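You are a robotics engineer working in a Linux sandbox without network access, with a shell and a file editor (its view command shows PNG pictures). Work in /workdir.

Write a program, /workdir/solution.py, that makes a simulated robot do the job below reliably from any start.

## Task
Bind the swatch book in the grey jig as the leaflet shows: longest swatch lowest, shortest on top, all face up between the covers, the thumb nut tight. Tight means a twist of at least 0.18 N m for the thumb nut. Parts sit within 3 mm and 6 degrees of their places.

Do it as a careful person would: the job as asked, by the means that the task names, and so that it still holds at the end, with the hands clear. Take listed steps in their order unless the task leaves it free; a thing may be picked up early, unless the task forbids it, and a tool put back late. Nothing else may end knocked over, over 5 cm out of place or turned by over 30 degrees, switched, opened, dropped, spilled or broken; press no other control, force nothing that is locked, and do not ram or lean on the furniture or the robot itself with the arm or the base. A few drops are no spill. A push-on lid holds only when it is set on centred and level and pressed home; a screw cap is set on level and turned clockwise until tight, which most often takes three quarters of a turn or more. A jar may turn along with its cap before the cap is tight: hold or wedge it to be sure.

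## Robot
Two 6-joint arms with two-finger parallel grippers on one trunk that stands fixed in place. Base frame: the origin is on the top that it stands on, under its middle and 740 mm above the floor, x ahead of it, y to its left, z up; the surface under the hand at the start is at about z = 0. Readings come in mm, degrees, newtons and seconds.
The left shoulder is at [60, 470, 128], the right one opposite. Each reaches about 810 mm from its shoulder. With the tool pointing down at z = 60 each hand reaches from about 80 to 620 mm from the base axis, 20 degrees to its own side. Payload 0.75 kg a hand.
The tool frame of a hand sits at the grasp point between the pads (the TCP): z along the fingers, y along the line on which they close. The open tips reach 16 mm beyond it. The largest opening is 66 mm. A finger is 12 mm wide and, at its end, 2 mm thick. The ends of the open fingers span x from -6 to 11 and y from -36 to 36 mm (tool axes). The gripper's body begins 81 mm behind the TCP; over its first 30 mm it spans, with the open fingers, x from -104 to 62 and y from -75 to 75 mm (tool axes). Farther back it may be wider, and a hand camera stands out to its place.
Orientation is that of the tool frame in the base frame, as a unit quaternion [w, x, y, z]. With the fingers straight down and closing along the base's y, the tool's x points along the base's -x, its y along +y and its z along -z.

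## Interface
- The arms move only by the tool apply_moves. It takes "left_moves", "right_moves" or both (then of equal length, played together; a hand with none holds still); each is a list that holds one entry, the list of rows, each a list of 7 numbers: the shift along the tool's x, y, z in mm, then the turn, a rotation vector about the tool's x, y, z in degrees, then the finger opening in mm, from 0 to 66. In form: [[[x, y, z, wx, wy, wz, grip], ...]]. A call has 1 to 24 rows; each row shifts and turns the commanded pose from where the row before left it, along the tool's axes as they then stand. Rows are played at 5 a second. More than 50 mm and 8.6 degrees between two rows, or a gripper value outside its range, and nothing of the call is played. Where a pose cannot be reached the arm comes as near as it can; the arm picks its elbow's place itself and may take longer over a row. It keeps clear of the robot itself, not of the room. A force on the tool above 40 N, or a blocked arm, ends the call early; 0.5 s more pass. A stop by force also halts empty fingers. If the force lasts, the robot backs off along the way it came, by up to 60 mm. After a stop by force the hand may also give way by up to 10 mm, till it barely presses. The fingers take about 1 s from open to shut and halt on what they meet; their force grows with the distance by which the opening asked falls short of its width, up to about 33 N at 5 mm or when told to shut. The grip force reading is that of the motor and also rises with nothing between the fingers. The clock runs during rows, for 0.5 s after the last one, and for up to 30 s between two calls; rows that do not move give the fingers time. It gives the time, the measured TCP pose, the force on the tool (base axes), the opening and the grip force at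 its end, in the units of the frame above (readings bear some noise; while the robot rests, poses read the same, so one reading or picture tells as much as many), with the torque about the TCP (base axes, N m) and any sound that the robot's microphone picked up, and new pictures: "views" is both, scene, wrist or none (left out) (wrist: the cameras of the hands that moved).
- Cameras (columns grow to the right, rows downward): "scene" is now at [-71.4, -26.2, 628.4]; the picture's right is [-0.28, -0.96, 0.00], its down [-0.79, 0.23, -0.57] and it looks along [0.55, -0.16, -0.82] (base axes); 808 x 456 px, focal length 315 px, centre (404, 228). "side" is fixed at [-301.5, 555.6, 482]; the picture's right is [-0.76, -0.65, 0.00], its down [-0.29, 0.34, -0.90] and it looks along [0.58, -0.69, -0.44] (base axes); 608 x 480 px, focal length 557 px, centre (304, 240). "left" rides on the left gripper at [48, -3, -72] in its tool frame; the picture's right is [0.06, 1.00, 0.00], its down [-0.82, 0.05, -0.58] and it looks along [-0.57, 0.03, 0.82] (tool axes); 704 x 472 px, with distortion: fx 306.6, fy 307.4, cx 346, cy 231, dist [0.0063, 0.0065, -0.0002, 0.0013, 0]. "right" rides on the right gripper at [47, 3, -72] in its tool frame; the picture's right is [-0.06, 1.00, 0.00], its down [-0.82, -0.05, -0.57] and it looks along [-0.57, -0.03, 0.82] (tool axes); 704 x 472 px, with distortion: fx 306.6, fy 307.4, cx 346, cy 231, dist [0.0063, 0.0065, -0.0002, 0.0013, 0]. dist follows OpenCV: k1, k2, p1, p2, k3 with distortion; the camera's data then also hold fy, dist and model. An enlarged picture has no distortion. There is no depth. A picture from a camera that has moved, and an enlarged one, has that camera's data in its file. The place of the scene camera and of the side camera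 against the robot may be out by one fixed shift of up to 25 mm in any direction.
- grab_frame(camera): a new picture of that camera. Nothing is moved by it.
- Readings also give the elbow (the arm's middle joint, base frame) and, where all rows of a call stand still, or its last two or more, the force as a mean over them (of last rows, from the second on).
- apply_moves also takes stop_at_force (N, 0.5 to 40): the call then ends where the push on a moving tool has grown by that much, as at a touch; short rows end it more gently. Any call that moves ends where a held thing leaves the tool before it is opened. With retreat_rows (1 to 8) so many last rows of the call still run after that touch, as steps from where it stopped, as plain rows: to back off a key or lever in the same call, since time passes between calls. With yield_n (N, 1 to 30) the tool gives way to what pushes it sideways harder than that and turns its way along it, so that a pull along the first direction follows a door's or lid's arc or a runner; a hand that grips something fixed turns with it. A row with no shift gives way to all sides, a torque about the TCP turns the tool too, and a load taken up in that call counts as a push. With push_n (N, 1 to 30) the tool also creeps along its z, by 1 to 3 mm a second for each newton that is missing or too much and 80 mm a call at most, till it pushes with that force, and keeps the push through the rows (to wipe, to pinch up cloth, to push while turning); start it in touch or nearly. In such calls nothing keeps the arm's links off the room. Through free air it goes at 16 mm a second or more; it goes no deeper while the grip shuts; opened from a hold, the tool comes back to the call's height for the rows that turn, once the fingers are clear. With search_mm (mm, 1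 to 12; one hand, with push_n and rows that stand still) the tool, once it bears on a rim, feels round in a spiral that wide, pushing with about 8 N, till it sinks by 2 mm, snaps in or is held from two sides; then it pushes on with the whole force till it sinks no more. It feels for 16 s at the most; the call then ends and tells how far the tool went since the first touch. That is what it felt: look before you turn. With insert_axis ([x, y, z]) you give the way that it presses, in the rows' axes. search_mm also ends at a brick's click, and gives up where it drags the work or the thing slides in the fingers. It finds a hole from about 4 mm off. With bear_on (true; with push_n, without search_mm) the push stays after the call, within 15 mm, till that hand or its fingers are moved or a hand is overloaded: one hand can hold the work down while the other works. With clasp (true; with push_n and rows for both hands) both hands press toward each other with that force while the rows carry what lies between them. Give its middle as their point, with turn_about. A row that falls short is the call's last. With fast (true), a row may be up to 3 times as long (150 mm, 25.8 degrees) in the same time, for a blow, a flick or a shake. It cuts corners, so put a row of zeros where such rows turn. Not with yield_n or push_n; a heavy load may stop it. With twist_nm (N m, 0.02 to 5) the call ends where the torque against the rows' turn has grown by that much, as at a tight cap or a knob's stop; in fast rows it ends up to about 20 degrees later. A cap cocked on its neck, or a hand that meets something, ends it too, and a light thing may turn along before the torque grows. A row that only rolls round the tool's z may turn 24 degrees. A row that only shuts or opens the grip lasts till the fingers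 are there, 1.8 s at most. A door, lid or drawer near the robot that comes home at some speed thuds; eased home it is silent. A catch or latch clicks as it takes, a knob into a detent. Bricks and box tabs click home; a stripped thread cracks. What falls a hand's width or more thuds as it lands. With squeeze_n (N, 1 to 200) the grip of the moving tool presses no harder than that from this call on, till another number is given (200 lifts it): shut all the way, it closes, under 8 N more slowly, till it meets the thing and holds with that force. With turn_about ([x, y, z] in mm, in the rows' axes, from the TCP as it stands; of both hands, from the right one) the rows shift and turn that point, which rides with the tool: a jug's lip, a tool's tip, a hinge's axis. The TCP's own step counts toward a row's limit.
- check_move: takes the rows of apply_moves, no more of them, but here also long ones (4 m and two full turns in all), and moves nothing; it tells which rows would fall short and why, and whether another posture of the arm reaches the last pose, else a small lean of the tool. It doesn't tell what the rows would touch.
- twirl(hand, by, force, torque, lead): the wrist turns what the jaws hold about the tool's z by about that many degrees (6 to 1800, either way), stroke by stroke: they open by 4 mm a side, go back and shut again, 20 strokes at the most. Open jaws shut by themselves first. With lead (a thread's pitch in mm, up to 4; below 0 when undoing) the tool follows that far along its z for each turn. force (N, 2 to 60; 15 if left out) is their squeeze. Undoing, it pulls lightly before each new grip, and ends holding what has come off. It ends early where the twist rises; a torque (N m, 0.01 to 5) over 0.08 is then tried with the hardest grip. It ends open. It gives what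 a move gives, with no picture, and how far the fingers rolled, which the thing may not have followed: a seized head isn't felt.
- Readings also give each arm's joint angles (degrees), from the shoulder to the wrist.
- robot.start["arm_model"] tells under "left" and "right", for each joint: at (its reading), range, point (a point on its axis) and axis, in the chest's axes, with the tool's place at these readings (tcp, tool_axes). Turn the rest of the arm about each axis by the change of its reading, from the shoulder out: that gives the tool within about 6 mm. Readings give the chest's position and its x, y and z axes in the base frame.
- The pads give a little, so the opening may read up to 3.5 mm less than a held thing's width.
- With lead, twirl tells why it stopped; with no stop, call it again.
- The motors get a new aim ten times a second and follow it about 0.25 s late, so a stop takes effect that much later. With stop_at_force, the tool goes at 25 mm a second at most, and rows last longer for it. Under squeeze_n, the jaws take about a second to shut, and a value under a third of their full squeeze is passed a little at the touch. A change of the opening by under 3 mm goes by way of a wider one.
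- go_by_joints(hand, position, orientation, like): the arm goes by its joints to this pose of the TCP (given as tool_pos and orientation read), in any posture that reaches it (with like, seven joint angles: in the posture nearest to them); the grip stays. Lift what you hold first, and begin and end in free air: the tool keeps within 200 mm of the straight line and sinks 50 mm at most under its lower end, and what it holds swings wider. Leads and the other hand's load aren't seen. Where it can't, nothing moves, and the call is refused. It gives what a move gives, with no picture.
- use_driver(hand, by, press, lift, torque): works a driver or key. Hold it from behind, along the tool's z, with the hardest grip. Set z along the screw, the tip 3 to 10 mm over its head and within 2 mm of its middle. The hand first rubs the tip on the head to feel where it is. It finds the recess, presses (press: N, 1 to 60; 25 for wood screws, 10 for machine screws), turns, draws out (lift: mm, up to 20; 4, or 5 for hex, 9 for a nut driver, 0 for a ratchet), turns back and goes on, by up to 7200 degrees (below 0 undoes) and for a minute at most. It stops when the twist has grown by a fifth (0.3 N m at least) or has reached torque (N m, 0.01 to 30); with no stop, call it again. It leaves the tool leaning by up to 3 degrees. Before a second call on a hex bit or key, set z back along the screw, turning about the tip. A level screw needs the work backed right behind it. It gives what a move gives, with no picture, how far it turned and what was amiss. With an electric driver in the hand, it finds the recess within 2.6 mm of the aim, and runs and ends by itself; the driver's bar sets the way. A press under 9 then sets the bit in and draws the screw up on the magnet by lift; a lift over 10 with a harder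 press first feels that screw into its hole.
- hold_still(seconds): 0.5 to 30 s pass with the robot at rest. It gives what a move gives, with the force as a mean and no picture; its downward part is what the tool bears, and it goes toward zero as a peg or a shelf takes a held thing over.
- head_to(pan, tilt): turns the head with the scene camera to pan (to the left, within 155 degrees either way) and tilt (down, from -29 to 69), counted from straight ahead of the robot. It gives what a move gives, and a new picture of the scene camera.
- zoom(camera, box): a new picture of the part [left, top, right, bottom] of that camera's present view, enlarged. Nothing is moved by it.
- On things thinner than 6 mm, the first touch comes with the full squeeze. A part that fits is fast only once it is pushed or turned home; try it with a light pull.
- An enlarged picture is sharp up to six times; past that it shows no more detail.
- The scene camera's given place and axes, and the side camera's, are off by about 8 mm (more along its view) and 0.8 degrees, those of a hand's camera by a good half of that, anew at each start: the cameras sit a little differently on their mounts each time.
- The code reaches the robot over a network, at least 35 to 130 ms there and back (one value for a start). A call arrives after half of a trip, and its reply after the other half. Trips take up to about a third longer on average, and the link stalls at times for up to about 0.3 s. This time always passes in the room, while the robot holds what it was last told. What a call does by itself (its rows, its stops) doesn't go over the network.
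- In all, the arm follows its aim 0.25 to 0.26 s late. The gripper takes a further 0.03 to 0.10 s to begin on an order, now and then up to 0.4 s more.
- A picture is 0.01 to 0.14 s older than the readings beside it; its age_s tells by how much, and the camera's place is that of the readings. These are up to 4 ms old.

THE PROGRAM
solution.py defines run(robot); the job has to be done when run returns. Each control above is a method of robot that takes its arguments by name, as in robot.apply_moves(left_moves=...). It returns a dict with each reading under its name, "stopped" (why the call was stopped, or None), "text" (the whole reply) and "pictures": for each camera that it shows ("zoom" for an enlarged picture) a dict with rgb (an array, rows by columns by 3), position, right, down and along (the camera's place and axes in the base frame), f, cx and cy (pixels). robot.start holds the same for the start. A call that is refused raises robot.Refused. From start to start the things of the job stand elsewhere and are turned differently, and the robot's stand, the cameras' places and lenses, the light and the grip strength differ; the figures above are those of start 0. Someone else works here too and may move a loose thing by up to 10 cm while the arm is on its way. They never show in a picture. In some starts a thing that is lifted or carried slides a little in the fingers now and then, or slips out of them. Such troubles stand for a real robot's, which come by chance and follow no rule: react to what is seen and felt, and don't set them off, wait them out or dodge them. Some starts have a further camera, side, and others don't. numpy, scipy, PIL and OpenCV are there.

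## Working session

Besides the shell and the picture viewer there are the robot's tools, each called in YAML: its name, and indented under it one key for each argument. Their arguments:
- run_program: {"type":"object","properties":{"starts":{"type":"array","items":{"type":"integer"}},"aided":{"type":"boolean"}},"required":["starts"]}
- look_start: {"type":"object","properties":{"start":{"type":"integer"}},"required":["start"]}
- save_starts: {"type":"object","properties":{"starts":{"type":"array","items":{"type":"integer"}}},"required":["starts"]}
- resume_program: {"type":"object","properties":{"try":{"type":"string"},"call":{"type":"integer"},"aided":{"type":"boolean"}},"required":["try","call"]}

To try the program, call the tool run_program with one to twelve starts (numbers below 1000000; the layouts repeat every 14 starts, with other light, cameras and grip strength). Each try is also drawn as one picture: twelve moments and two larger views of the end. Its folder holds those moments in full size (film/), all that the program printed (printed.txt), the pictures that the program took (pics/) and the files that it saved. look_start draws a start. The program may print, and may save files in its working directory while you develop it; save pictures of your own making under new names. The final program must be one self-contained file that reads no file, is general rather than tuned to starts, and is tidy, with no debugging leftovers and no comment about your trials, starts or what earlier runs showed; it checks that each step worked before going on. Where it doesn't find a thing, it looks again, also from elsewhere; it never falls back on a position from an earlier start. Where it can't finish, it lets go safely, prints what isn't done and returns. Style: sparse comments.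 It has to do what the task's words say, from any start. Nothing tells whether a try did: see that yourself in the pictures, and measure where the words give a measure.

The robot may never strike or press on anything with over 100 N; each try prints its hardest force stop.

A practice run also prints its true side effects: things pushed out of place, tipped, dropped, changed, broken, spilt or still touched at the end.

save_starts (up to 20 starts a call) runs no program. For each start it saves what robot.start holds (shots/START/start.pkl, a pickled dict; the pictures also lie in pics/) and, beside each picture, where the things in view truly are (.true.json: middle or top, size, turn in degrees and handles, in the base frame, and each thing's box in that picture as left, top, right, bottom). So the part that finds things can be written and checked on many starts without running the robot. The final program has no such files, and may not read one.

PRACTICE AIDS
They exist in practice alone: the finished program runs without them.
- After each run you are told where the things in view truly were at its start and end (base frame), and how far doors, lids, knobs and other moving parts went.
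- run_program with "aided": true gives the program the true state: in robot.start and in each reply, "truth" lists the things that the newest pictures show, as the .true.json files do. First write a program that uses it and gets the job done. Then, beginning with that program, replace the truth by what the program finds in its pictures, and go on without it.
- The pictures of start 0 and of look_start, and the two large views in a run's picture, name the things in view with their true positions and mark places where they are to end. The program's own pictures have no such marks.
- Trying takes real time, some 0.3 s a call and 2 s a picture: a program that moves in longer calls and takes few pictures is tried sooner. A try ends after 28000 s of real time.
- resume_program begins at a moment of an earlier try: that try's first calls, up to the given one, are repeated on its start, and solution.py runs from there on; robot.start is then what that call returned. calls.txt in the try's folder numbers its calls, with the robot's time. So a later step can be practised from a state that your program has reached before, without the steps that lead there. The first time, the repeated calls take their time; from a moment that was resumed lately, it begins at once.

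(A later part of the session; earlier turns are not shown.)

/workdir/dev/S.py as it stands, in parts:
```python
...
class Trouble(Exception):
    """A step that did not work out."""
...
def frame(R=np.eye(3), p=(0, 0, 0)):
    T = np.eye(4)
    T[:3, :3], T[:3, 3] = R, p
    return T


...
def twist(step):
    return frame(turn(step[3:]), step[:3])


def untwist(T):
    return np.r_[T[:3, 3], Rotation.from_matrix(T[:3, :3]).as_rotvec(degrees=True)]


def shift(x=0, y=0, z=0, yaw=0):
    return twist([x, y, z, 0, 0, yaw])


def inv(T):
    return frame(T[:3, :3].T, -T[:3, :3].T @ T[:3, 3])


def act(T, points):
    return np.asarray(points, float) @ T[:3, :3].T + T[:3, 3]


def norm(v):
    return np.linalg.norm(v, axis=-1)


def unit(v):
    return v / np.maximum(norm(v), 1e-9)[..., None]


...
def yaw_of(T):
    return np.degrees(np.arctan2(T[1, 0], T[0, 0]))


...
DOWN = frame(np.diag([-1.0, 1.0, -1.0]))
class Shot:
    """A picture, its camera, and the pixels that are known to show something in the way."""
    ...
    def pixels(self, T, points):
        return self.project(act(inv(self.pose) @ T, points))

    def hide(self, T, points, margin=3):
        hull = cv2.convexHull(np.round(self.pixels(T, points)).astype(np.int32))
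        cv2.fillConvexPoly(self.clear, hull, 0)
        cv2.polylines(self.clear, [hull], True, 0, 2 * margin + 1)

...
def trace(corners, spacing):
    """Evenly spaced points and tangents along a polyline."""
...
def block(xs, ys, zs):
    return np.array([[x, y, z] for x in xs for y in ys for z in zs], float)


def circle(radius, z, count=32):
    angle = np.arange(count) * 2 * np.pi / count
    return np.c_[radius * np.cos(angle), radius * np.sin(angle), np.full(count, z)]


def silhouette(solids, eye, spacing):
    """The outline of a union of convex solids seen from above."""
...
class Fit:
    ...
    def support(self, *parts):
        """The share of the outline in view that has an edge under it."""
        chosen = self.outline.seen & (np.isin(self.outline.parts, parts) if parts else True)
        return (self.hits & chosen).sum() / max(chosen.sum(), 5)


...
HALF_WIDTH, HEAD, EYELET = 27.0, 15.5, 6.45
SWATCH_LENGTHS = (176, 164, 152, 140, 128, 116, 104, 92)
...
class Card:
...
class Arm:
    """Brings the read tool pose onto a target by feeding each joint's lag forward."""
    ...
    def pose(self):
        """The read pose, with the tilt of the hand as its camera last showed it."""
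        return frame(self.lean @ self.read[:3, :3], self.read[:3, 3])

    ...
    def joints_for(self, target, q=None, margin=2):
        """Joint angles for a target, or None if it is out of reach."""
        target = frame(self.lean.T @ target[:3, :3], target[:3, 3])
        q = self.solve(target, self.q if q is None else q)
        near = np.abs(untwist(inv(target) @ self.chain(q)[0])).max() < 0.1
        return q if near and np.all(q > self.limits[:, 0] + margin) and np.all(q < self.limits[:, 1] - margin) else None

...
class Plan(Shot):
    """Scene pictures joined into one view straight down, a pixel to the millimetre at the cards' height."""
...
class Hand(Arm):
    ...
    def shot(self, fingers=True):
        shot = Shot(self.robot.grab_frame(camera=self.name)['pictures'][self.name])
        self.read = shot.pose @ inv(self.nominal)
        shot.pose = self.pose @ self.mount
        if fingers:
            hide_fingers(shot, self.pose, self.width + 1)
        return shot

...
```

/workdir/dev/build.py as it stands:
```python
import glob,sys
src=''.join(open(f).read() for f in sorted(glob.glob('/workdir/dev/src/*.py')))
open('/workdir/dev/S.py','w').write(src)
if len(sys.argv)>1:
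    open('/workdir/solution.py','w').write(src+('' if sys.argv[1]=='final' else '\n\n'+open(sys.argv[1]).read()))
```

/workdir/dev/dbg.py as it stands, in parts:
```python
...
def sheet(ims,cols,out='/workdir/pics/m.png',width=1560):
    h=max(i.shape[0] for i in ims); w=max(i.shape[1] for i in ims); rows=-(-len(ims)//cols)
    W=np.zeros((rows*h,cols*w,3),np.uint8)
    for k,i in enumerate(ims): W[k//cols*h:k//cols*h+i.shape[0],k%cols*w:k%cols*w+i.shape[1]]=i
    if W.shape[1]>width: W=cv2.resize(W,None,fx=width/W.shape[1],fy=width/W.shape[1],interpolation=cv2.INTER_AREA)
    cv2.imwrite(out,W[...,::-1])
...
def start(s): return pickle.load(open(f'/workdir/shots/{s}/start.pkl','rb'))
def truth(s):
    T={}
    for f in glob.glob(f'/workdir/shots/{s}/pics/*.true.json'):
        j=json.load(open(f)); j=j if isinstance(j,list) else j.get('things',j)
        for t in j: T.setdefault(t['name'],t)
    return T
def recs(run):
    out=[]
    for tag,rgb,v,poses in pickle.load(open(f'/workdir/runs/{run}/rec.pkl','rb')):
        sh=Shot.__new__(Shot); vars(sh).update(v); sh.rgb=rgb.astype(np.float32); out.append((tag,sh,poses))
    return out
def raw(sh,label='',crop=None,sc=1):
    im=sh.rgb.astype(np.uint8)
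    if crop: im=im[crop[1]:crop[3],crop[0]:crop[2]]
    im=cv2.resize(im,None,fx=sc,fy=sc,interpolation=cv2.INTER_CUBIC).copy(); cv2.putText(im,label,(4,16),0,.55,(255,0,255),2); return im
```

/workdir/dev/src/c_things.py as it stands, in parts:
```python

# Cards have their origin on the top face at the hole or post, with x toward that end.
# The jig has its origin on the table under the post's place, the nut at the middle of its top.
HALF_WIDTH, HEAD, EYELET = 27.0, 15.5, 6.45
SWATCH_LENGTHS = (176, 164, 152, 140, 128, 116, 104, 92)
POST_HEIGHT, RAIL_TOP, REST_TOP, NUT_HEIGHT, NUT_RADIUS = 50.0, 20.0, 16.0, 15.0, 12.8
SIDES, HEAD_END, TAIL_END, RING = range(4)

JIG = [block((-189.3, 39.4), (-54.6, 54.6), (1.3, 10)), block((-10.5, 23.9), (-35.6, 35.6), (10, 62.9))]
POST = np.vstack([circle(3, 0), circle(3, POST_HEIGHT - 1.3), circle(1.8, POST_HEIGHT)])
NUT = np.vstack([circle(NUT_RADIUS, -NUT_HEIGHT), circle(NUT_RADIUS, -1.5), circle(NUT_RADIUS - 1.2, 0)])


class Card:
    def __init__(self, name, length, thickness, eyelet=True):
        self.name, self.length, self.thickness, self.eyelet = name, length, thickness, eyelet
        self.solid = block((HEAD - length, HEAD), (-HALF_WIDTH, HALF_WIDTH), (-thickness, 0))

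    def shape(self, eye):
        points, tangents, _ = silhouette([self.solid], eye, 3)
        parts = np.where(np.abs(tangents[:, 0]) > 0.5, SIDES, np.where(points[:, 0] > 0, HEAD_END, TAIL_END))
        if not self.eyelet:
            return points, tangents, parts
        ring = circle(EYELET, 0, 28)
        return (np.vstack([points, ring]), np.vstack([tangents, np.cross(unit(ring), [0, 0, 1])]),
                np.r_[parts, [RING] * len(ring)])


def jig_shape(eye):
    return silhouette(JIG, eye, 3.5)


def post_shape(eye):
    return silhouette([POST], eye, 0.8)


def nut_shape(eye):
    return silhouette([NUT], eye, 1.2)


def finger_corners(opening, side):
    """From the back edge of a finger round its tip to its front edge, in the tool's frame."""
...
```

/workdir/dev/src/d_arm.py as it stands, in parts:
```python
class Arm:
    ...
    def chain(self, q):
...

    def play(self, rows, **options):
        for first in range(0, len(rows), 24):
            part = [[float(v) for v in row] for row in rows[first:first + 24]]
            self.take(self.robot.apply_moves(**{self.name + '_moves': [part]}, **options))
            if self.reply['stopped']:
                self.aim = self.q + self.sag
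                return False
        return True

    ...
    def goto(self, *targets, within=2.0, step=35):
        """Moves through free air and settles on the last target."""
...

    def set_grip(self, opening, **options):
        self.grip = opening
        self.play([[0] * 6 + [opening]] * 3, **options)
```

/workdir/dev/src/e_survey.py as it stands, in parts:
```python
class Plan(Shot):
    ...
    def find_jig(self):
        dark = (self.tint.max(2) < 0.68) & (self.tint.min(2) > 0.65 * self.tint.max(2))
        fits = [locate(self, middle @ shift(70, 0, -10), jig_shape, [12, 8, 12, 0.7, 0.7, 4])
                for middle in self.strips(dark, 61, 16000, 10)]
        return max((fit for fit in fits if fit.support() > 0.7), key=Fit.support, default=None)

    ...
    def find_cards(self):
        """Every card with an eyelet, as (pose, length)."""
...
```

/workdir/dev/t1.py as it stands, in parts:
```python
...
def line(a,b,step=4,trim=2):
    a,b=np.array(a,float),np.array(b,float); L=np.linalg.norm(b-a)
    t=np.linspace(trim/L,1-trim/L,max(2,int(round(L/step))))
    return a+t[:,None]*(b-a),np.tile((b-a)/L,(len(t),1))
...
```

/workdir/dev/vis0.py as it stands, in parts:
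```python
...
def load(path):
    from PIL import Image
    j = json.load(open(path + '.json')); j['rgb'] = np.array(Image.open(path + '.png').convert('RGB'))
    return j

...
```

View /workdir/start0/pics/000_scene.png

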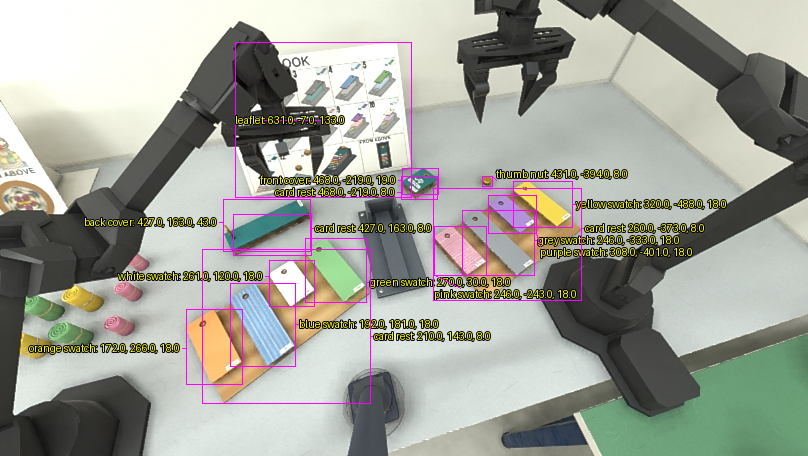

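```bash
cd /workdir; ls runs/011_start3 runs/011_start3/film; cat runs/011_start3/printed.txt | cut -c1-220
```

```text
runs/011_start3:
calls.txt
film
film.png
pics
printed.txt
rec.pkl
solution.py

runs/011_start3/film:
00_0s.png
01_12s.png
02_43s.png
03_54s.png
04_71s.png
05_83s.png
06_103s.png
07_116s.png
08_131s.png
09_149s.png
10_180s.png
11_200s.png
back cover left
   jig [373.97   2.82  -4.17   0.2    1.37   0.43] sup [1.0, 1.0]
   jig [377.58   1.95  -1.08  -0.12  -0.08   0.54] sup [1.0, 1.0]
   jig [376.97   1.5   -1.01  -0.13   0.03   0.41] sup [1.0, 1.0]
   over [450.75 242.14  17.99  -0.44   0.48  90.67] sup [1.0, 1.0, 0.81]
   near [451.18 242.73  19.99  -0.02   0.26  91.24] sup [1.0, 0.89, 0.0]
   at grip miss [-0.13 -0.3   0.08  0.05  0.   -0.05] F [2.8, -1.5, -0.3] w 65.8 0.1
   shut miss [-1.45  0.57  1.08 -0.03 -0.08 -0.21] F [1.3, -1.1, 0.3] w 52.7 32.5
   held [449.26 242.49 109.11   0.11   0.21  91.94] sup [1.0, 0.89, 0.0]
   held vs plan [ 0.04  0.52  1.69 -0.36  0.17  0.51]
   held vs plan [-1.67  0.09  3.17 -0.23  1.21  0.88]
   standoff [333.88   1.07  83.46   0.52   0.67   0.54] sup [0.93, 0.89, 0.0]
   standoff [377.03   2.78  -0.92  -0.    -0.     0.4 ] sup [0.0, 1.0]
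   jig with load [ 0.01  1.07  0.07 -0.   -0.   -0.01]
   hover miss [-0.28  0.16  0.48  0.06  0.11 -0.12] F [5.1, -8.1, 0.8] w 52.7 33.0
   hover [374.9    1.35  82.14  -0.07   0.56   0.23] sup [0.83, 0.94, 0.0]
   in miss [ 0.23  0.96  0.47  0.17 -0.34  0.11] F [0.9, 0.4, 1.6] w 52.7 32.5
   in [376.45   2.49  68.39  -0.32  -1.88  -0.2 ] sup [1.0, 0.89, 0.0]
   card in jig [-0.56  0.79 69.39 -0.33 -1.88 -0.61]
   low miss [ 0.24  0.17 -3.13  0.4  -0.   -0.12] F [-0.2, -1.8, 2.5] w 52.7 32.7
   low [376.56   2.16  25.13  -0.45  -0.72   0.  ] sup [0.91, 0.89, 0.0]
   card in jig [-0.45  0.46 26.12 -0.46 -0.72 -0.41]
   jig again [0.24 0.21 0.01 0.   0.   0.  ]
   placed [-0.28 -0.18 24.32  0.11 -0.08 -0.62] want z 24.0
   placed [377.26   1.92  -0.98   0.     0.     0.42] sup [1.0, 1.0]
   placed [376.98   1.73  23.34   0.11  -0.08  -0.2 ] sup [0.94, 0.72, 0.0]
   placed [376.74   1.53  23.02   0.     0.     0.42] sup [1.0]
   post [-0.52 -0.39]
grey swatch right
   jig [373.14 -12.46  -5.07  -0.89   3.12  -0.98] sup [1.0, 1.0]
   jig [380.09  -8.29   2.46   0.35   0.    -0.98] sup [1.0, 1.0]
   jig [379.61  -7.37   2.4    0.2    0.08  -0.79] sup [1.0, 1.0]
   over [ 361.02 -246.61   21.5    -0.5    -0.28   -7.83] sup [0.98, 0.44, 1.0, 0.86]
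   near [ 361.53 -243.27   21.32    0.66   -0.2    -8.38] sup [0.97, 0.89, 0.0, 0.46]
   at grip miss [ 0.66 -0.17  0.47 -0.01  0.29 -0.14] F [0.3, 0.8, 1.9] w 66.2 0.1
   shut miss [ 0.45 -0.24  1.17 -0.01  0.29 -0.25] F [0.2, -0.3, 5.9] w 52.8 33.1
   held [ 362.65 -245.13  111.9     0.02   -0.03   -8.76] sup [1.0, 1.0, 0.0, 0.43]
   held vs plan [ 0.89 -0.26  1.54  0.24  0.06 -0.34]
   held vs plan [ 0.64 -0.19  2.03  0.47  0.76  0.12]
   standoff [338.52  -6.73  85.22   0.33   0.55  -0.15] sup [0.73, 1.0, 0.0, 0.32]
   standoff [379.94  -9.02   2.7   -0.     0.01  -0.75] sup [0.0, 1.0]
   jig with load [ 0.23 -1.33  0.26 -0.    0.01  0.03]
   hover miss [-0.72 -0.1  -0.4  -0.01 -0.15  0.01] F [4.7, 8.7, 1.2] w 52.8 33.1
   hover [379.5   -8.4   84.73  -0.12  -0.51  -1.14] sup [0.91, 1.0, 0.0, 0.36]
   in miss [ 1.   -1.2   2.48  0.46  0.53 -0.1 ] F [-4.0, -6.4, 0.8] w 52.8 32.7
   in [378.61  -9.19  69.69  -0.16   1.92  -0.4 ] sup [0.75, 1.0, 0.0, 0.25]
   card in jig [-1.1  -1.52 67.25 -0.17  1.92  0.38]
   low miss [ 0.48  0.87 -1.73 -0.01 -0.27 -0.1 ] F [-0.3, -1.3, 6.5] w 52.8 32.4
   low [379.05  -7.15  36.43  -0.26  -1.1   -1.14] sup [1.0, 0.89, 0.0, 0.43]
   card in jig [-0.69  0.52 33.98 -0.26 -1.1  -0.36]
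   jig again [-0.07 -0.03 -0.23  0.01  0.02  0.03]
   placed [-0.68  0.81 28.95 -0.01  0.09 -0.12] want z 28.0
   placed [379.66  -7.72   2.22   0.01   0.02  -0.76] sup [1.0, 1.0]
   placed [379.    -6.91  31.16   0.     0.11  -0.88] sup [1.0, 0.89, 0.0, 0.5]
   placed [379.13  -7.7   26.22   0.01   0.02  -0.76] sup [1.0]
   post [-0.54  0.02]
blue swatch left
   over [315.39 313.55  17.19   0.14   1.02  15.74] sup [1.0, 1.0, 1.0, 0.64]
   near [319.67 312.66  19.54  -0.13   0.06  16.05] sup [1.0, 1.0, 0.0, 0.43]
   at grip miss [-0.44  0.85  0.39 -0.3  -0.2  -0.05] F [3.5, -2.3, -1.4] w 66.1 0.0
   shut miss [ 0.49  2.68 -0.31 -0.66 -0.14 -0.28] F [1.0, -1.2, 1.1] w 52.9 33.4
   held [317.69 314.45 108.64  -1.27  -2.26  15.68] sup [0.75, 1.0, 0.0, 0.29]
   held vs plan [ 0.19  0.52  0.4  -1.73 -2.12 -0.68]
   held vs plan [-0.22  0.87  0.63 -1.59 -2.43 -0.5 ]
   standoff [335.66   1.03  80.84   0.21  -0.15   0.33] sup [0.69, 1.0, 0.0, 0.32]
   standoff [377.05   2.15  -0.62   0.16  -0.03   0.45] sup [1.0, 1.0]
   jig with load [-0.21  0.24  0.36  0.16 -0.03  0.04]
   hover miss [ 0.13 -0.41  0.39  0.05  0.03 -0.14] F [3.1, -6.1, -0.9] w 52.9 33.3
   hover [377.59   1.23  80.11  -0.18   0.64   0.36] sup [0.66, 1.0, 0.0, 0.36]
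   in miss [ 0.06 -0.76 -4.93  0.63 -0.31 -0.01] F [4.0, -8.0, 3.3] w 52.9 33.0
   in [377.    -0.15  77.37   0.09  -1.35   1.06] sup [1.0, 1.0, 0.0, 0.39]
   card in jig [-0.28 -2.06 78.35  0.08 -1.35  0.64]
   low miss [ -0.83   0.23 -12.45   0.51  -0.31  -0.01] F [-1.6, 3.4, 12.5] w 52.9 33.2
   low [377.46   1.16  57.92  -0.04  -9.85   1.27] sup [1.0, 0.94, 0.0, 0.43]
   card in jig [ 0.19 -0.75 58.9  -0.08 -9.85  0.85]
   jig again [-0.14 -0.11  0.13 -0.03  0.01 -0.02]
   placed [-1.57  4.67 33.45  0.05 -0.07  2.92] want z 32.0
   placed [377.12   1.8   -0.85  -0.03   0.01   0.39] sup [1.0, 1.0]
   placed [375.52   6.48  32.6    0.02  -0.07   3.31] sup [0.67, 0.39, 0.0, 0.25]
   placed [376.75   0.47  23.15  -0.03   0.01   0.39] sup [0.75]
   post [-0.39 -1.34]
```

```bash
cd /workdir; cat > dev/t10.py <<'E'
from dbg import *
R=recs('011_start3')
print([(i,t) for i,(t,_,_) in enumerate(R)])
idx=[0,2,10,21,24,28]
sheet([raw(R[i][1],f'{i} {R[i][0]}') for i in idx if i<len(R)],2)
E
cd dev; python3 t10.py
```

```text
[(0, 'jig'), (1, 'jig'), (2, 'jig'), (3, 'over'), (4, 'near'), (5, 'held'), (6, 'standoff'), (7, 'hover'), (8, 'in'), (9, 'low'), (10, 'placed'), (11, 'jig'), (12, 'jig'), (13, 'jig'), (14, 'over'), (15, 'near'), (16, 'held'), (17, 'standoff'), (18, 'hover'), (19, 'in'), (20, 'low'), (21, 'placed'), (22, 'over'), (23, 'near'), (24, 'held'), (25, 'standoff'), (26, 'hover'), (27, 'in'), (28, 'low'), (29, 'placed')]
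```

View /workdir/pics/m.png

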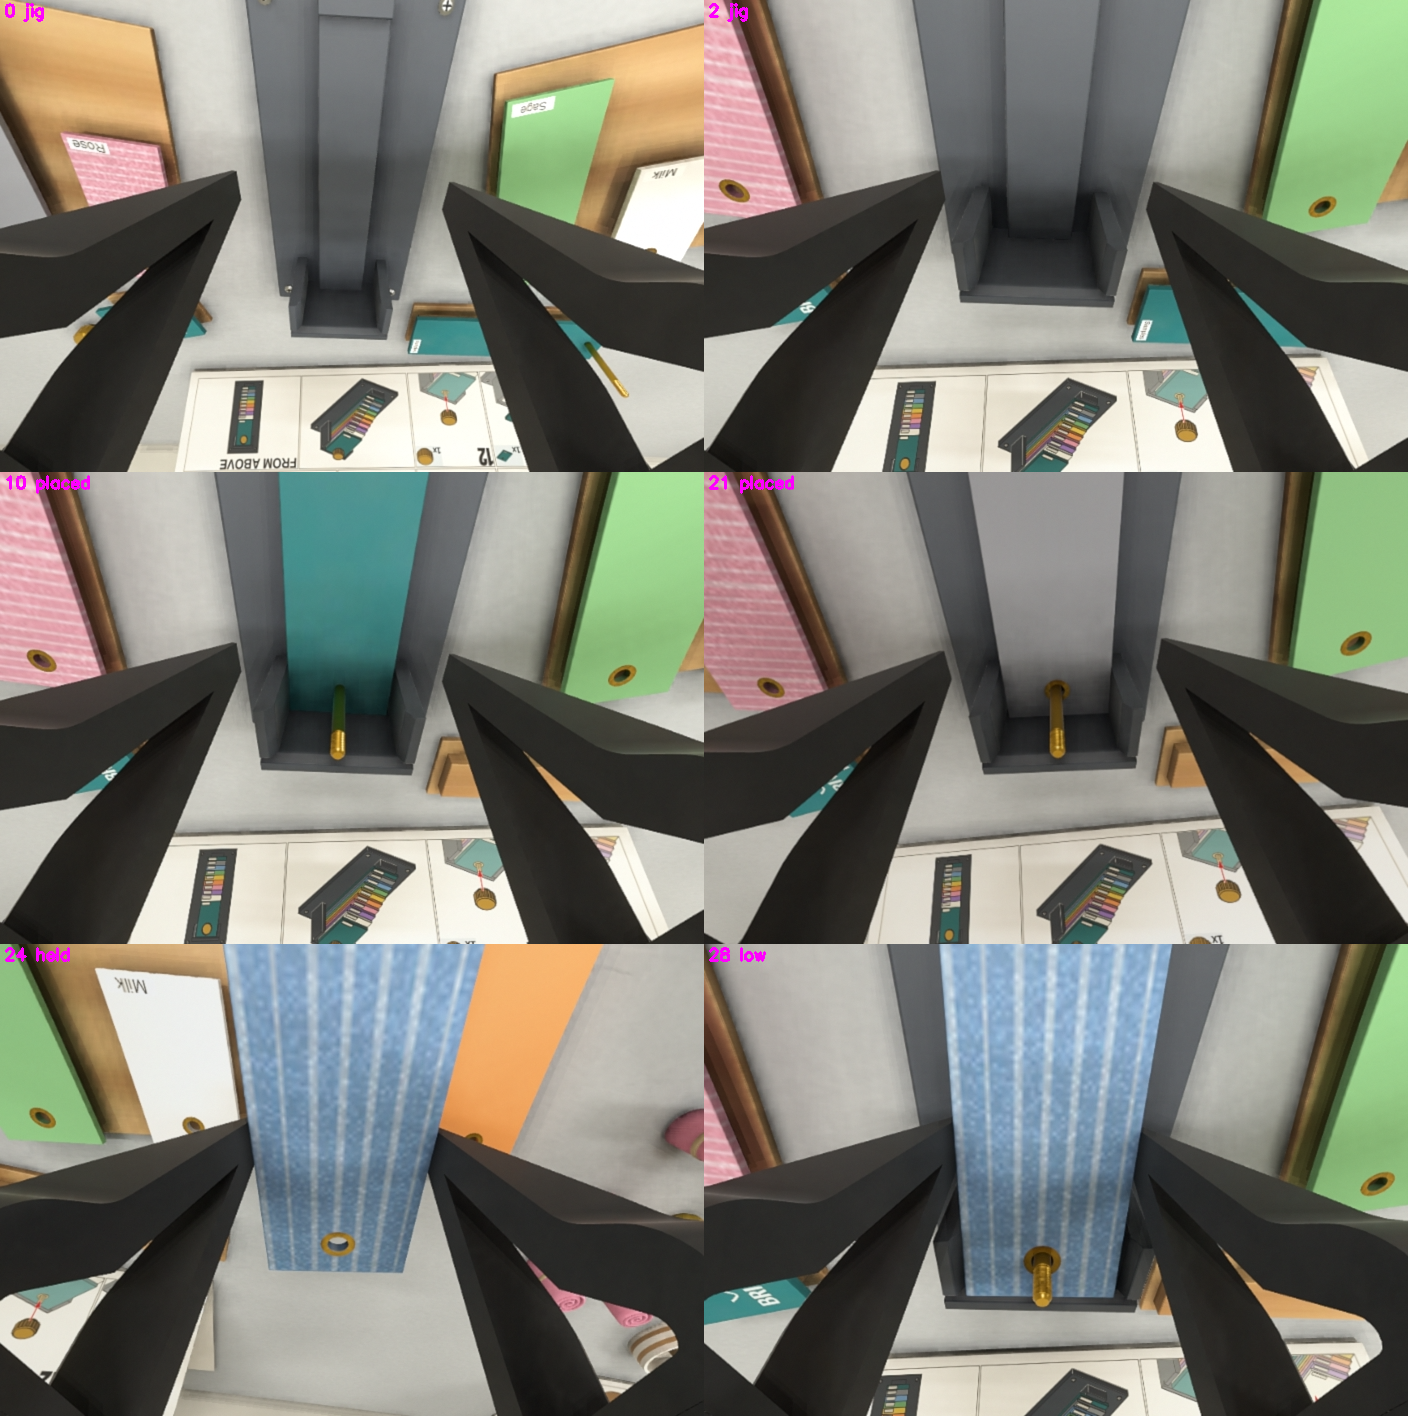

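```bash
cd /workdir; cat > dev/t11.py <<'E'
from dbg import *
class Rb: pass
jigs=pickle.load(open('/workdir/runs/jigs.pkl','rb'))
print(type(jigs), list(jigs.items())[:1] if isinstance(jigs,dict) else jigs[:1])
rb=Rb(); rb.start=start(0); a=Arm(rb,'left'); print(a.limits.T); print(a.points); print(a.home)
for s in range(14):
    T=truth(s); print(s,' '.join(f"{n.split()[0][:5]}({t['centre'][0]:.0f},{t['centre'][1]:.0f},{(t['yaw']+90+180)%360-180:.0f})" for n,t in T.items() if 'rest' not in n and 'leaf' not in n))
E
cd dev; python3 t11.py
```

```text
<class 'dict'> [(0, array([[   1.  ,    0.02,    0.  ,  367.36],
       [  -0.02,    1.  ,   -0.  , -103.43],
       [  -0.  ,    0.  ,    1.  ,    0.  ],
       [   0.  ,    0.  ,    0.  ,    1.  ]]))]
[[-175. -104.    2. -175. -105. -175.]
 [ 175.   70.  178.  175.  126.  175.]]
[[ 60.  469.9  80.1]
 [ 60.  469.9 128.1]
 [195.6 271.4 317.2]
 [299.9 118.6 393.2]
 [352.1  42.2 431.3]
 [350.5  44.2 326.6]]
[[ -1.     0.01  -0.01 349.1 ]
 [  0.01   1.     0.02  46.  ]
 [  0.01   0.02  -1.   231.6 ]
 [  0.     0.     0.     1.  ]]
0 back(427,163,110) grey(246,-333,20) blue(192,181,25) green(270,30,25) yello(320,-488,20) orang(172,266,25) pink(246,-243,20) purpl(308,-401,20) white(261,120,25) front(468,-219,-63) thumb(431,-394,-3)
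1 back(456,215,65) grey(255,-198,-18) blue(237,327,-11) green(211,158,-11) yello(219,-365,-18) orang(270,407,-11) pink(310,-126,-18) purpl(262,-290,-18) white(257,236,-11) front(435,-200,-103) thumb(501,-196,10)
2 back(488,282,91) grey(227,-164,12) blue(277,330,-20) green(224,169,-20) yello(279,-327,12) orang(323,404,-20) pink(240,-75,12) purpl(280,-240,12) white(282,238,-20) front(428,-61,-81) thumb(426,-209,77)
3 back(453,165,90) grey(289,-230,-6) blue(255,295,15) green(305,132,15) yello(288,-401,-6) orang(251,382,15) pink(328,-149,-6) purpl(316,-318,-6) white(312,222,15) front(444,-172,-73) thumb(484,-252,177)
4 back(409,121,94) grey(244,-279,-3) blue(206,235,23) green(276,80,23) yello(255,-450,-3) orang(190,320,23) pink(278,-195,-3) purpl(276,-365,-3) white(271,170,23) front(453,-240,-80) thumb(468,-334,-8)
5 back(450,98,93) grey(231,-291,9) blue(283,261,-12) green(254,93,-12) yello(276,-456,9) orang(317,340,-12) pink(247,-203,9) purpl(280,-369,9) white(301,170,-12) front(433,-193,-126) thumb(424,-359,-9)
6 back(384,255,87) grey(241,-181,20) blue(253,342,0) green(258,172,0) yello(317,-334,20) orang(271,427,0) pink(239,-91,20) purpl(304,-248,20) white(288,257,0) front(461,-59,-82) thumb(467,-248,10)
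7 back(357,229,88) grey(244,-258,3) blue(211,238,3) green(227,68,3) yello(272,-426,3) orang(224,324,3) pink(268,-171,3) purpl(284,-340,3) white(252,155,3) front(397,-188,-102) thumb(392,-350,5)
8 back(425,150,101) grey(271,-327,7) blue(269,221,-7) green(255,51,-7) yello(309,-494,7) orang(297,303,-7) pink(291,-239,7) purpl(317,-407,7) white(295,132,-7) front(429,-233,-85) thumb(421,-360,164)
9 back(466,265,93) grey(228,-143,-19) blue(320,344,-1) green(323,174,-1) yello(189,-310,-19) orang(339,429,-1) pink(284,-73,-19) purpl(234,-235,-19) white(355,259,-1) front(450,-6,-78) thumb(497,-225,24)
10 back(458,149,92) grey(254,-276,12) blue(209,259,18) green(268,99,18) yello(306,-439,12) orang(199,345,18) pink(266,-187,12) purpl(306,-352,12) white(270,189,18) front(488,-241,-72) thumb(432,-360,58)
11 back(398,329,99) grey(202,-171,-21) blue(234,317,-11) green(206,149,-11) yello(158,-336,-21) orang(268,396,-11) pink(260,-102,-21) purpl(205,-263,-21) white(253,226,-11) front(401,-138,-87) thumb(473,-154,-103)
12 back(451,117,108) grey(237,-342,16) blue(268,192,0) green(275,22,0) yello(302,-500,16) orang(286,277,0) pink(242,-252,16) purpl(296,-413,16) white(304,107,0) front(441,-192,-83) thumb(410,-373,69)
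13 back(444,224,92) grey(225,-279,2) blue(263,232,15) green(312,69,15) yello(250,-448,2) orang(258,319,15) pink(251,-193,2) purpl(264,-363,2) white(319,159,15) front(409,-232,-121) thumb(376,-346,30)
```

```bash
cd /workdir; cat > dev/t11.py <<'E'
from dbg import *
class Rb: pass
jigs=pickle.load(open('/workdir/runs/jigs.pkl','rb'))
TIP=15.7
def grasp(card,pitch,back=42,below=3):
    return shift(-back,0,-card.thickness-below)@twist([0,0,0,0,-pitch,0])@DOWN@shift(-3,0,-TIP)
cards=[Card('back cover',186,5,False)]+[Card(n+' swatch',L,4) for n,L in zip('grey blue green yellow orange pink purple white'.split(),SWATCH_LENGTHS)]+[Card('front cover',78,5)]
def seed(a,T):
    d=T[:2,3]-a.points[0,:2]; b=-np.degrees(np.arctan2(d[1],d[0])); y=yaw_of(T@inv(DOWN))
    return np.array([b,20,60,0,100,(b+y+180)%360-180])
def ok(a,T,m=4):
    q=a.joints_for(T,seed(a,T),margin=m); return q
for s in range(14):
    rb=Rb(); rb.start=start(s); A={n:Arm(rb,n) for n in ('left','right')}
    T=truth(s); J=jigs[s]; line=f'{s} jig({J[0,3]:.0f},{J[1,3]:.0f}) '
    for n,a in A.items():
        best=None
        for p in (0,10,20,30):
            qs=[ok(a,J@shift(dx,0,z)@grasp(cards[1],p)) for dx,z in ((0,30),(0,90),(-40,100))]
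            if all(q is not None for q in qs): best=p;break
        nut=[ok(a,J@shift(0,0,z)@DOWN) is not None for z in (80,110)]
        line+=f'{n[0]}:pitch {best} elbow {min(q[2] for q in qs) if best is not None else 0:.0f} nut {all(nut)} | '
    for c in cards:
        t=T[c.name]; P=shift(*t['centre'][:2],20,t['yaw']+90)@shift(c.length/2-HEAD)
        line+=c.name[:2]+':'+''.join(n[0] for n,a in A.items() if all(ok(a,P@shift(z=z)@grasp(c,0)) is not None for z in (0,90)))+' '
    t=T['thumb nut']; line+='nut:'+''.join(n[0] for n,a in A.items() if ok(a,shift(*t['centre'][:2],20)@DOWN) is not None)
    print(line)
a=A['left']; print(a.q, yaw_of(a.pose@inv(DOWN)), seed(a,a.pose)); a=A['right']; print(a.q, seed(a,a.pose))
E
cd dev; python3 t11.py
```

```text
0 jig(367,-103) l:pitch None elbow 0 nut False | r:pitch 0 elbow 85 nut True | ba:l gr:r bl:l gr:lr ye:r or:l pi:r pu:r wh:l fr:r nut:r
1 jig(373,1) l:pitch 0 elbow 51 nut True | r:pitch 0 elbow 51 nut True | ba:l gr:r bl:l gr:l ye:r or:l pi:r pu:r wh:l fr: nut:r
2 jig(361,45) l:pitch 0 elbow 70 nut True | r:pitch 0 elbow 23 nut False | ba:l gr:r bl:l gr:l ye:r or:l pi:lr pu:r wh:l fr:r nut:r
3 jig(372,0) l:pitch 0 elbow 51 nut True | r:pitch 0 elbow 51 nut True | ba:l gr:r bl:l gr:l ye:r or:l pi:r pu:r wh:l fr:r nut:r
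4 jig(368,-43) l:pitch 0 elbow 21 nut False | r:pitch 0 elbow 68 nut True | ba:l gr:r bl:l gr:l ye:r or:l pi:r pu:r wh:l fr:r nut:r
5 jig(364,-50) l:pitch 10 elbow 35 nut False | r:pitch 0 elbow 71 nut True | ba:l gr:r bl:l gr:l ye:r or:l pi:r pu:r wh:l fr: nut:r
6 jig(370,47) l:pitch 0 elbow 69 nut True | r:pitch 10 elbow 36 nut False | ba:l gr:r bl:l gr:l ye:r or:l pi:r pu:r wh:l fr: nut:r
7 jig(319,-48) l:pitch 0 elbow 39 nut False | r:pitch 0 elbow 78 nut True | ba:l gr:r bl:l gr:lr ye:r or:l pi:r pu:r wh:l fr: nut:r
8 jig(369,-94) l:pitch 30 elbow 20 nut False | r:pitch 0 elbow 82 nut True | ba:l gr:r bl:l gr:lr ye:r or:l pi:r pu:r wh:l fr:r nut:r
9 jig(365,47) l:pitch 0 elbow 70 nut True | r:pitch 0 elbow 15 nut False | ba:l gr:r bl:l gr:l ye:r or:l pi:r pu:r wh:l fr: nut:r
10 jig(366,-52) l:pitch 10 elbow 33 nut False | r:pitch 0 elbow 71 nut True | ba:l gr:r bl:l gr:l ye:r or:l pi:r pu:r wh:l fr:r nut:r
11 jig(356,56) l:pitch 0 elbow 74 nut True | r:pitch 10 elbow 34 nut False | ba:l gr:r bl:l gr:l ye:r or:l pi:r pu:r wh:l fr:r nut:r
12 jig(363,-98) l:pitch 30 elbow 16 nut False | r:pitch 0 elbow 84 nut True | ba:l gr:r bl:l gr:lr ye:r or:l pi:r pu:r wh:l fr:r nut:r
13 jig(366,-44) l:pitch 0 elbow 21 nut False | r:pitch 0 elbow 69 nut True | ba:l gr:r bl:l gr:l ye:r or:l pi:r pu:r wh:l fr: nut:r
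[ 52.83  22.28  58.32   0.05 100.73  52.44] -0.3365437977886422 [ 52.84  20.    60.     0.   100.    52.5 ]
[ 49.18  -0.37  77.52   0.12 104.01  48.93] [-49.23  20.    60.     0.   100.   -49.01]
```

```bash
cd /workdir; cat dev/t4.py; cat > dev/t12.py <<'E'
from dbg import *
o=pickle.load(open('/workdir/runs/010_start0/out.pkl','rb'))
P=Plan([Shot(z['pictures']['zoom']) for z in o['zoom']])
im=P.rgb.clip(0,255).astype(np.uint8).copy()
for s in (1,-1):
    c=P.pixels(np.eye(4),[[60,470*s,20]])[0]; cv2.circle(im,tuple(int(v) for v in c),575,(255,0,0),1)
for x in range(100,700,100):
    v=int(P.pixels(np.eye(4),[[x,0,20]])[0][1]); cv2.putText(im,str(x),(2,v),0,.5,(255,0,255),1); cv2.line(im,(0,v),(15,v),(255,0,255))
sheet([im],1)
E
cd dev; python3 t12.py
```

```text
from dbg import *
ims=[]
for f in sys.argv[1:]:
    o=pickle.load(open(f'runs/{f}/out.pkl','rb')); s=int(f.split('start')[1])%14; T=truth(s)
    t0=time.time(); p=Plan([Shot(r['pictures']['zoom']) for r in o['zoom']])
    print(f,'table',p.table)
    j=p.find_jig(); print('jig',j and (untwist(j.pose),j.support()))
    B=Card('back cover',186,5,False); b=p.find_back_cover(B); print('back',b is not None and (untwist(b),act(b,[-78,0,0])),T['back cover']['centre'])
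    im=p.rgb.clip(0,255).astype(np.uint8).copy()
    for m,P,L in sorted(p.find_cards(),key=lambda c:-c[0])[:13]:
        c=act(P,[15-L/2,0,0]); t=min(T.values(),key=lambda t:norm(c[:2]-t['centre'][:2]))
        print(round(m,1),L,round(yaw_of(P)),t['name'],t['size'][1],c[:2]-t['centre'][:2],round((yaw_of(P)-t['yaw']-90+180)%360-180))
        cv2.polylines(im,[p.pixels(P,[[15,27,0],[15,-27,0],[15-L,-27,0],[15-L,27,0]]).round().astype(np.int32)],True,(255,0,0) if m>3 else (0,0,255))
    print([(round(float(r),2),P[:2,3].round()) for r,P in p.find_nuts()],T['thumb nut']['centre'],time.time()-t0)
    ims.append(im)
sheet(ims,1)
```

View /workdir/pics/m.png

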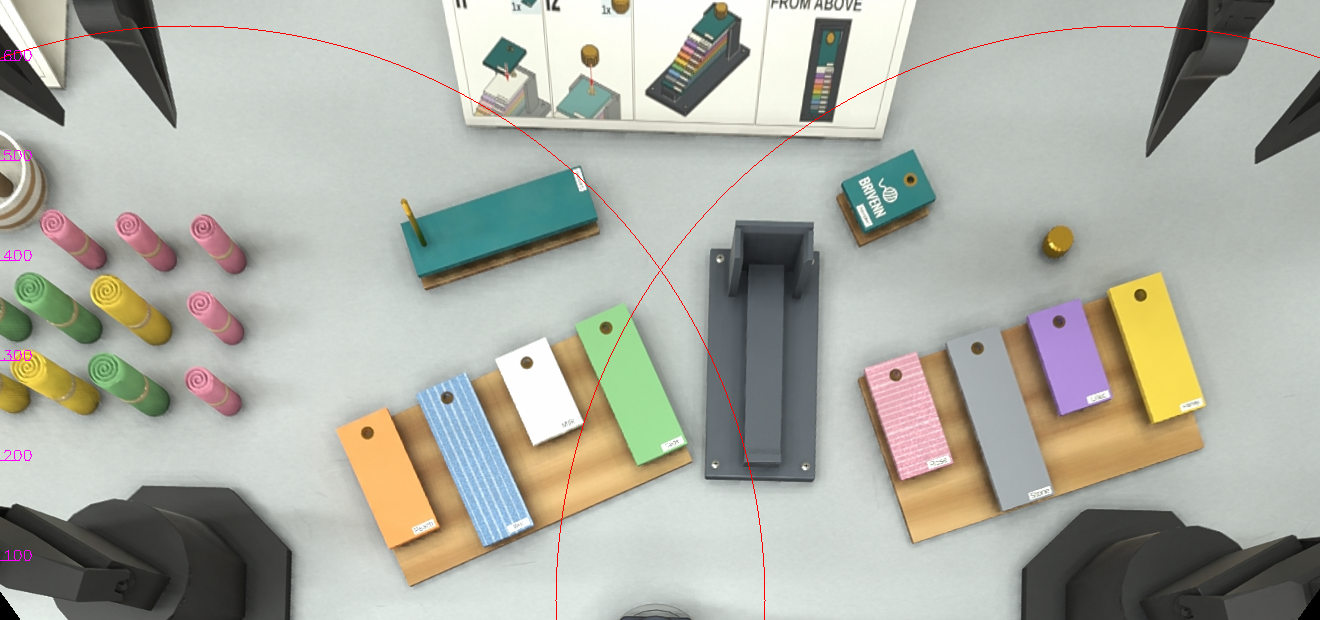

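```bash
cd /workdir; df -h . | tail -1; python3 - <<'E'
import re
p='dev/src/d_arm.py'; s=open(p).read()
s=s.replace('''    def play(self, rows, **options):''','''    def posture(self, target):
        """Joint angles for a target from any side, with the elbow up."""
        away = target[:2, 3] - self.points[0, :2]
        bearing = -self.side * np.degrees(np.arctan2(away[1], away[0]))
        roll = (bearing + self.side * yaw_of(target @ DOWN) + 180) % 360 - 180
        return self.joints_for(target, np.array([bearing, 20, 60, 0, 100, roll]), margin=5)

    def ease(self, *targets):
        """How far the elbow stays bent at the worst of the targets; 0 if one is out of reach."""
        return min(0 if q is None else q[2] for q in map(self.posture, targets))

    def within_reach(self, target):
        """The target, drawn toward the shoulder and turned toward the arm's own way as far as need be."""
        for _ in range(15):
            if self.ease(target) > 20:
                break
            target = shift(*15 * unit(self.points[0, :2] - target[:2, 3])) @ target
            target = target @ shift(yaw=2 * np.sign(yaw_of(target @ DOWN)))
        return target

    def play(self, rows, **options):''')
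s=s.replace('''    def set_grip(self''','''    def travel(self, target, within=6):
        """Rises, crosses the table and comes down on the target, rolling the wrist the way it has room for."""
        goal = self.posture(target)
        if goal is None:
            raise Trouble('the %s hand cannot reach there' % self.name)
        height = max(self.read[2, 3], target[2, 3])
        count = int(np.abs(goal - self.q)[[0, 5]].max() / 60) + 2
        way = []
        for q in np.linspace(self.q, goal, count):
            T = self.chain(q)[0]
            way.append(frame(self.lean @ T[:3, :3], [*T[:2, 3], height]))
        way = [T for T in way if min(norm(T[:3, 3] - end[:3, 3]) for end in (self.read, target)) > 15 and self.ease(T)]
        self.goto(*way, target, within=within)

    def set_grip(self''')
open(p,'w').write(s)

open('dev/src/c_things.py','w').write('''

# Cards have their origin on the top face at the hole or post, with x toward that end.
# The jig has its origin on the table under the post's place, the nut at the middle of its top.
HALF_WIDTH, HEAD, EYELET = 27.0, 15.5, 6.45
RAIL_TOP, POST_FOOT, POST_TOP, FINGER_TIP = 20.0, 25.0, 75.0, 15.7
SIDES, HEAD_END, TAIL_END, RING = range(4)

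JIG = [block((-189.3, 39.4), (-54.6, 54.6), (1.3, 10)), block((-10.5, 23.9), (-35.6, 35.6), (10, 62.9))]
POST = np.vstack([circle(3, POST_FOOT - POST_TOP), circle(3, -1.3), circle(1.8, 0)])


class Card:
    width = 2 * HALF_WIDTH

    def __init__(self, name, length, thickness, eyelet=True):
        self.name, self.length, self.thickness, self.eyelet = name, length, thickness, eyelet
        self.solid = block((HEAD - length, HEAD), (-HALF_WIDTH, HALF_WIDTH), (-thickness, 0))
        self.middle = shift(HEAD - length / 2)

    def shape(self, eye):
        points, tangents, _ = silhouette([self.solid], eye, 3)
        parts = np.where(np.abs(tangents[:, 0]) > 0.5, SIDES, np.where(points[:, 0] > 0, HEAD_END, TAIL_END))
        if not self.eyelet:
            return points, tangents, parts
        ring = circle(EYELET, 0, 28)
        return (np.vstack([points, ring]), np.vstack([tangents, np.cross(unit(ring), [0, 0, 1])]),
                np.r_[parts, [RING] * len(ring)])

    def grasp(self, pitch=0, below=3):
        """The tool's pose on the card: by its long edges, far enough back to clear the jig's walls."""
        tips = shift(-42 if self.eyelet else -60, 0, -self.thickness - below)
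        return tips @ twist([0, 0, 0, 0, -pitch, 0]) @ DOWN @ shift(-3, 0, -FINGER_TIP)


class Nut:
    name, length, width, thickness = 'thumb nut', 26.0, 26.0, 15.0
    solid = np.vstack([circle(12.8, -thickness), circle(12.8, -1.5), circle(11.6, 0)])
    middle = shift()

    def shape(self, eye):
        return silhouette([self.solid], eye, 1.2)

    def grasp(self, pitch=0, below=0):
        """The tool's pose on the nut: on its axis, the tips high enough to pass over the jig's walls."""
        return shift(z=4.5 - self.thickness + FINGER_TIP) @ DOWN


BACK, NUT = Card('back cover', 186, 5, eyelet=False), Nut()
CARDS = [BACK, *(Card('%d mm swatch' % length, length, 4) for length in range(176, 91, -12)), Card('front cover', 78, 5)]


def jig_shape(eye):
    return silhouette(JIG, eye, 3.5)


def tip_shape(eye):
    points, tangents, parts = silhouette([POST], eye, 0.5)
    return tuple(column[points[:, 2] > -10] for column in (points, tangents, parts))


def finger_corners(opening, side):
    """From the back edge of a finger round its tip to its front edge, in the tool's frame."""
    corners = np.array([[14.1, 15.7, -14], [7.9, 3.5, 15.7], [7.9, 0.1, 15.7], [-1.6, 0.1, 15.7], [-18.1, 4.7, -30]])
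    return (corners + [0, opening / 2, 0]) * [1, side, 1]


def finger_shape(opening):
    traced = [trace(finger_corners(opening, side)[::-side], 1.2) for side in (1, -1)]
    points, tangents = (np.vstack(column) for column in zip(*traced))
    return lambda eye: (points, tangents, (points[:, 1] > 0).astype(int))


def hide_fingers(shot, tool, opening):
    for side in (1, -1):
        corners = finger_corners(opening, side)
        beyond = [[22, side * (opening / 2 + 34), -48], [-31, side * (opening / 2 + 7), -66], [0, side * 110, -66]]
        shot.hide(tool, np.vstack([corners, beyond]), int(shot.f[0] / 90))
''')
E
cat > dev/t13.py <<'E'
from dbg import *
for f in sys.argv[1:]:
    o=pickle.load(open(f'/workdir/runs/{f}/out.pkl','rb')); s=int(f.split('start')[1])%14; T=truth(s)
    shots=[Shot(r['pictures']['zoom']) for r in o['zoom']]
    p=Plan(shots); j=p.find_jig(); print(untwist(j.pose))
    for sh in shots: sh.pose[2,3]-=j.pose[2,3]
    t0=time.time(); p=Plan(shots); print(time.time()-t0); j=p.find_jig(); print(untwist(j.pose), j.support(),time.time()-t0)
    for m,P,L in sorted(p.find_cards(),key=lambda c:-c[0])[:12]:
        c=act(P,[15-L/2,0,0]); t=min(T.values(),key=lambda t:norm(c[:2]-t['centre'][:2]))
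        print(round(m,1),L,round(yaw_of(P)),t['name'],t['size'][1],c[:2]-t['centre'][:2],round((yaw_of(P)-t['yaw']-90+180)%360-180))
    print(time.time()-t0)
E
sed -i 's/NUT_HEIGHT/NUT.thickness/g' dev/src/e_survey.py
python3 dev/build.py; cd dev; python3 t13.py 010_start0 007_start2
```

```text
/dev/vda        252G  2.4G   79G   3% /
[ 370.78 -103.61   10.94    0.15    0.83   -1.38]
0.8603713512420654
[ 370.79 -103.61    0.02    0.16    0.83   -1.38] 1.0 9.608022689819336
15.7 93.0 24 white swatch 92.0 [ 1.22 -1.81] -1
12.8 127.5 24 orange swatch 128.0 [5.46 2.17] -1
10.6 153.0 24 green swatch 152.0 [-1.18 -2.01] -1
10.0 177.0 18 grey swatch 176.0 [-10.9   -0.71] -2
9.2 79.5 -66 front cover 78.0 [-7.07 -4.39] -3
8.6 105.0 18 purple swatch 104.0 [-11.66  -1.59] -2
8.5 138.0 18 yellow swatch 140.0 [-13.36   0.31] -2
8.1 117.0 18 pink swatch 116.0 [-8.37 -1.44] -2
6.8 165.0 22 blue swatch 164.0 [2.42 2.71] -3
2.5 121.5 -84 leaflet 193.0 [  5.22 158.5 ] -84
2.4 72.0 94 front cover 78.0 [-0.54 -3.95] 157
2.3 96.0 0 front cover 78.0 [109.  52.] 63
11.253814697265625
[392.9   52.02  22.5    0.61  -0.13  -0.59]
0.8896040916442871
[392.73  52.01   0.1    0.64  -0.1   -0.59] 1.0 11.584851741790771
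14.9 93.0 -20 white swatch 92.0 [20.4   3.77] 0
12.4 144.0 -20 green swatch 152.0 [23.44  1.5 ] 0
11.6 105.0 10 purple swatch 104.0 [11.07  5.49] -2
11.3 174.0 10 grey swatch 176.0 [14.09  5.5 ] -2
10.2 141.0 10 yellow swatch 140.0 [9.34 6.36] -2
10.1 69.0 -80 front cover 78.0 [16.61 -1.8 ] 1
7.2 166.5 -22 blue swatch 164.0 [22.72  6.57] -2
7.2 117.0 10 pink swatch 116.0 [14.16  4.45] -2
6.9 132.0 -20 orange swatch 128.0 [23.08  5.44] 0
3.0 183.0 64 leaflet 193.0 [  3.46 110.24] 65
2.6 76.5 76 front cover 78.0 [23.38 -0.56] 157
2.6 151.5 54 leaflet 193.0 [ 1.29 92.85] 55
13.654101371765137
```

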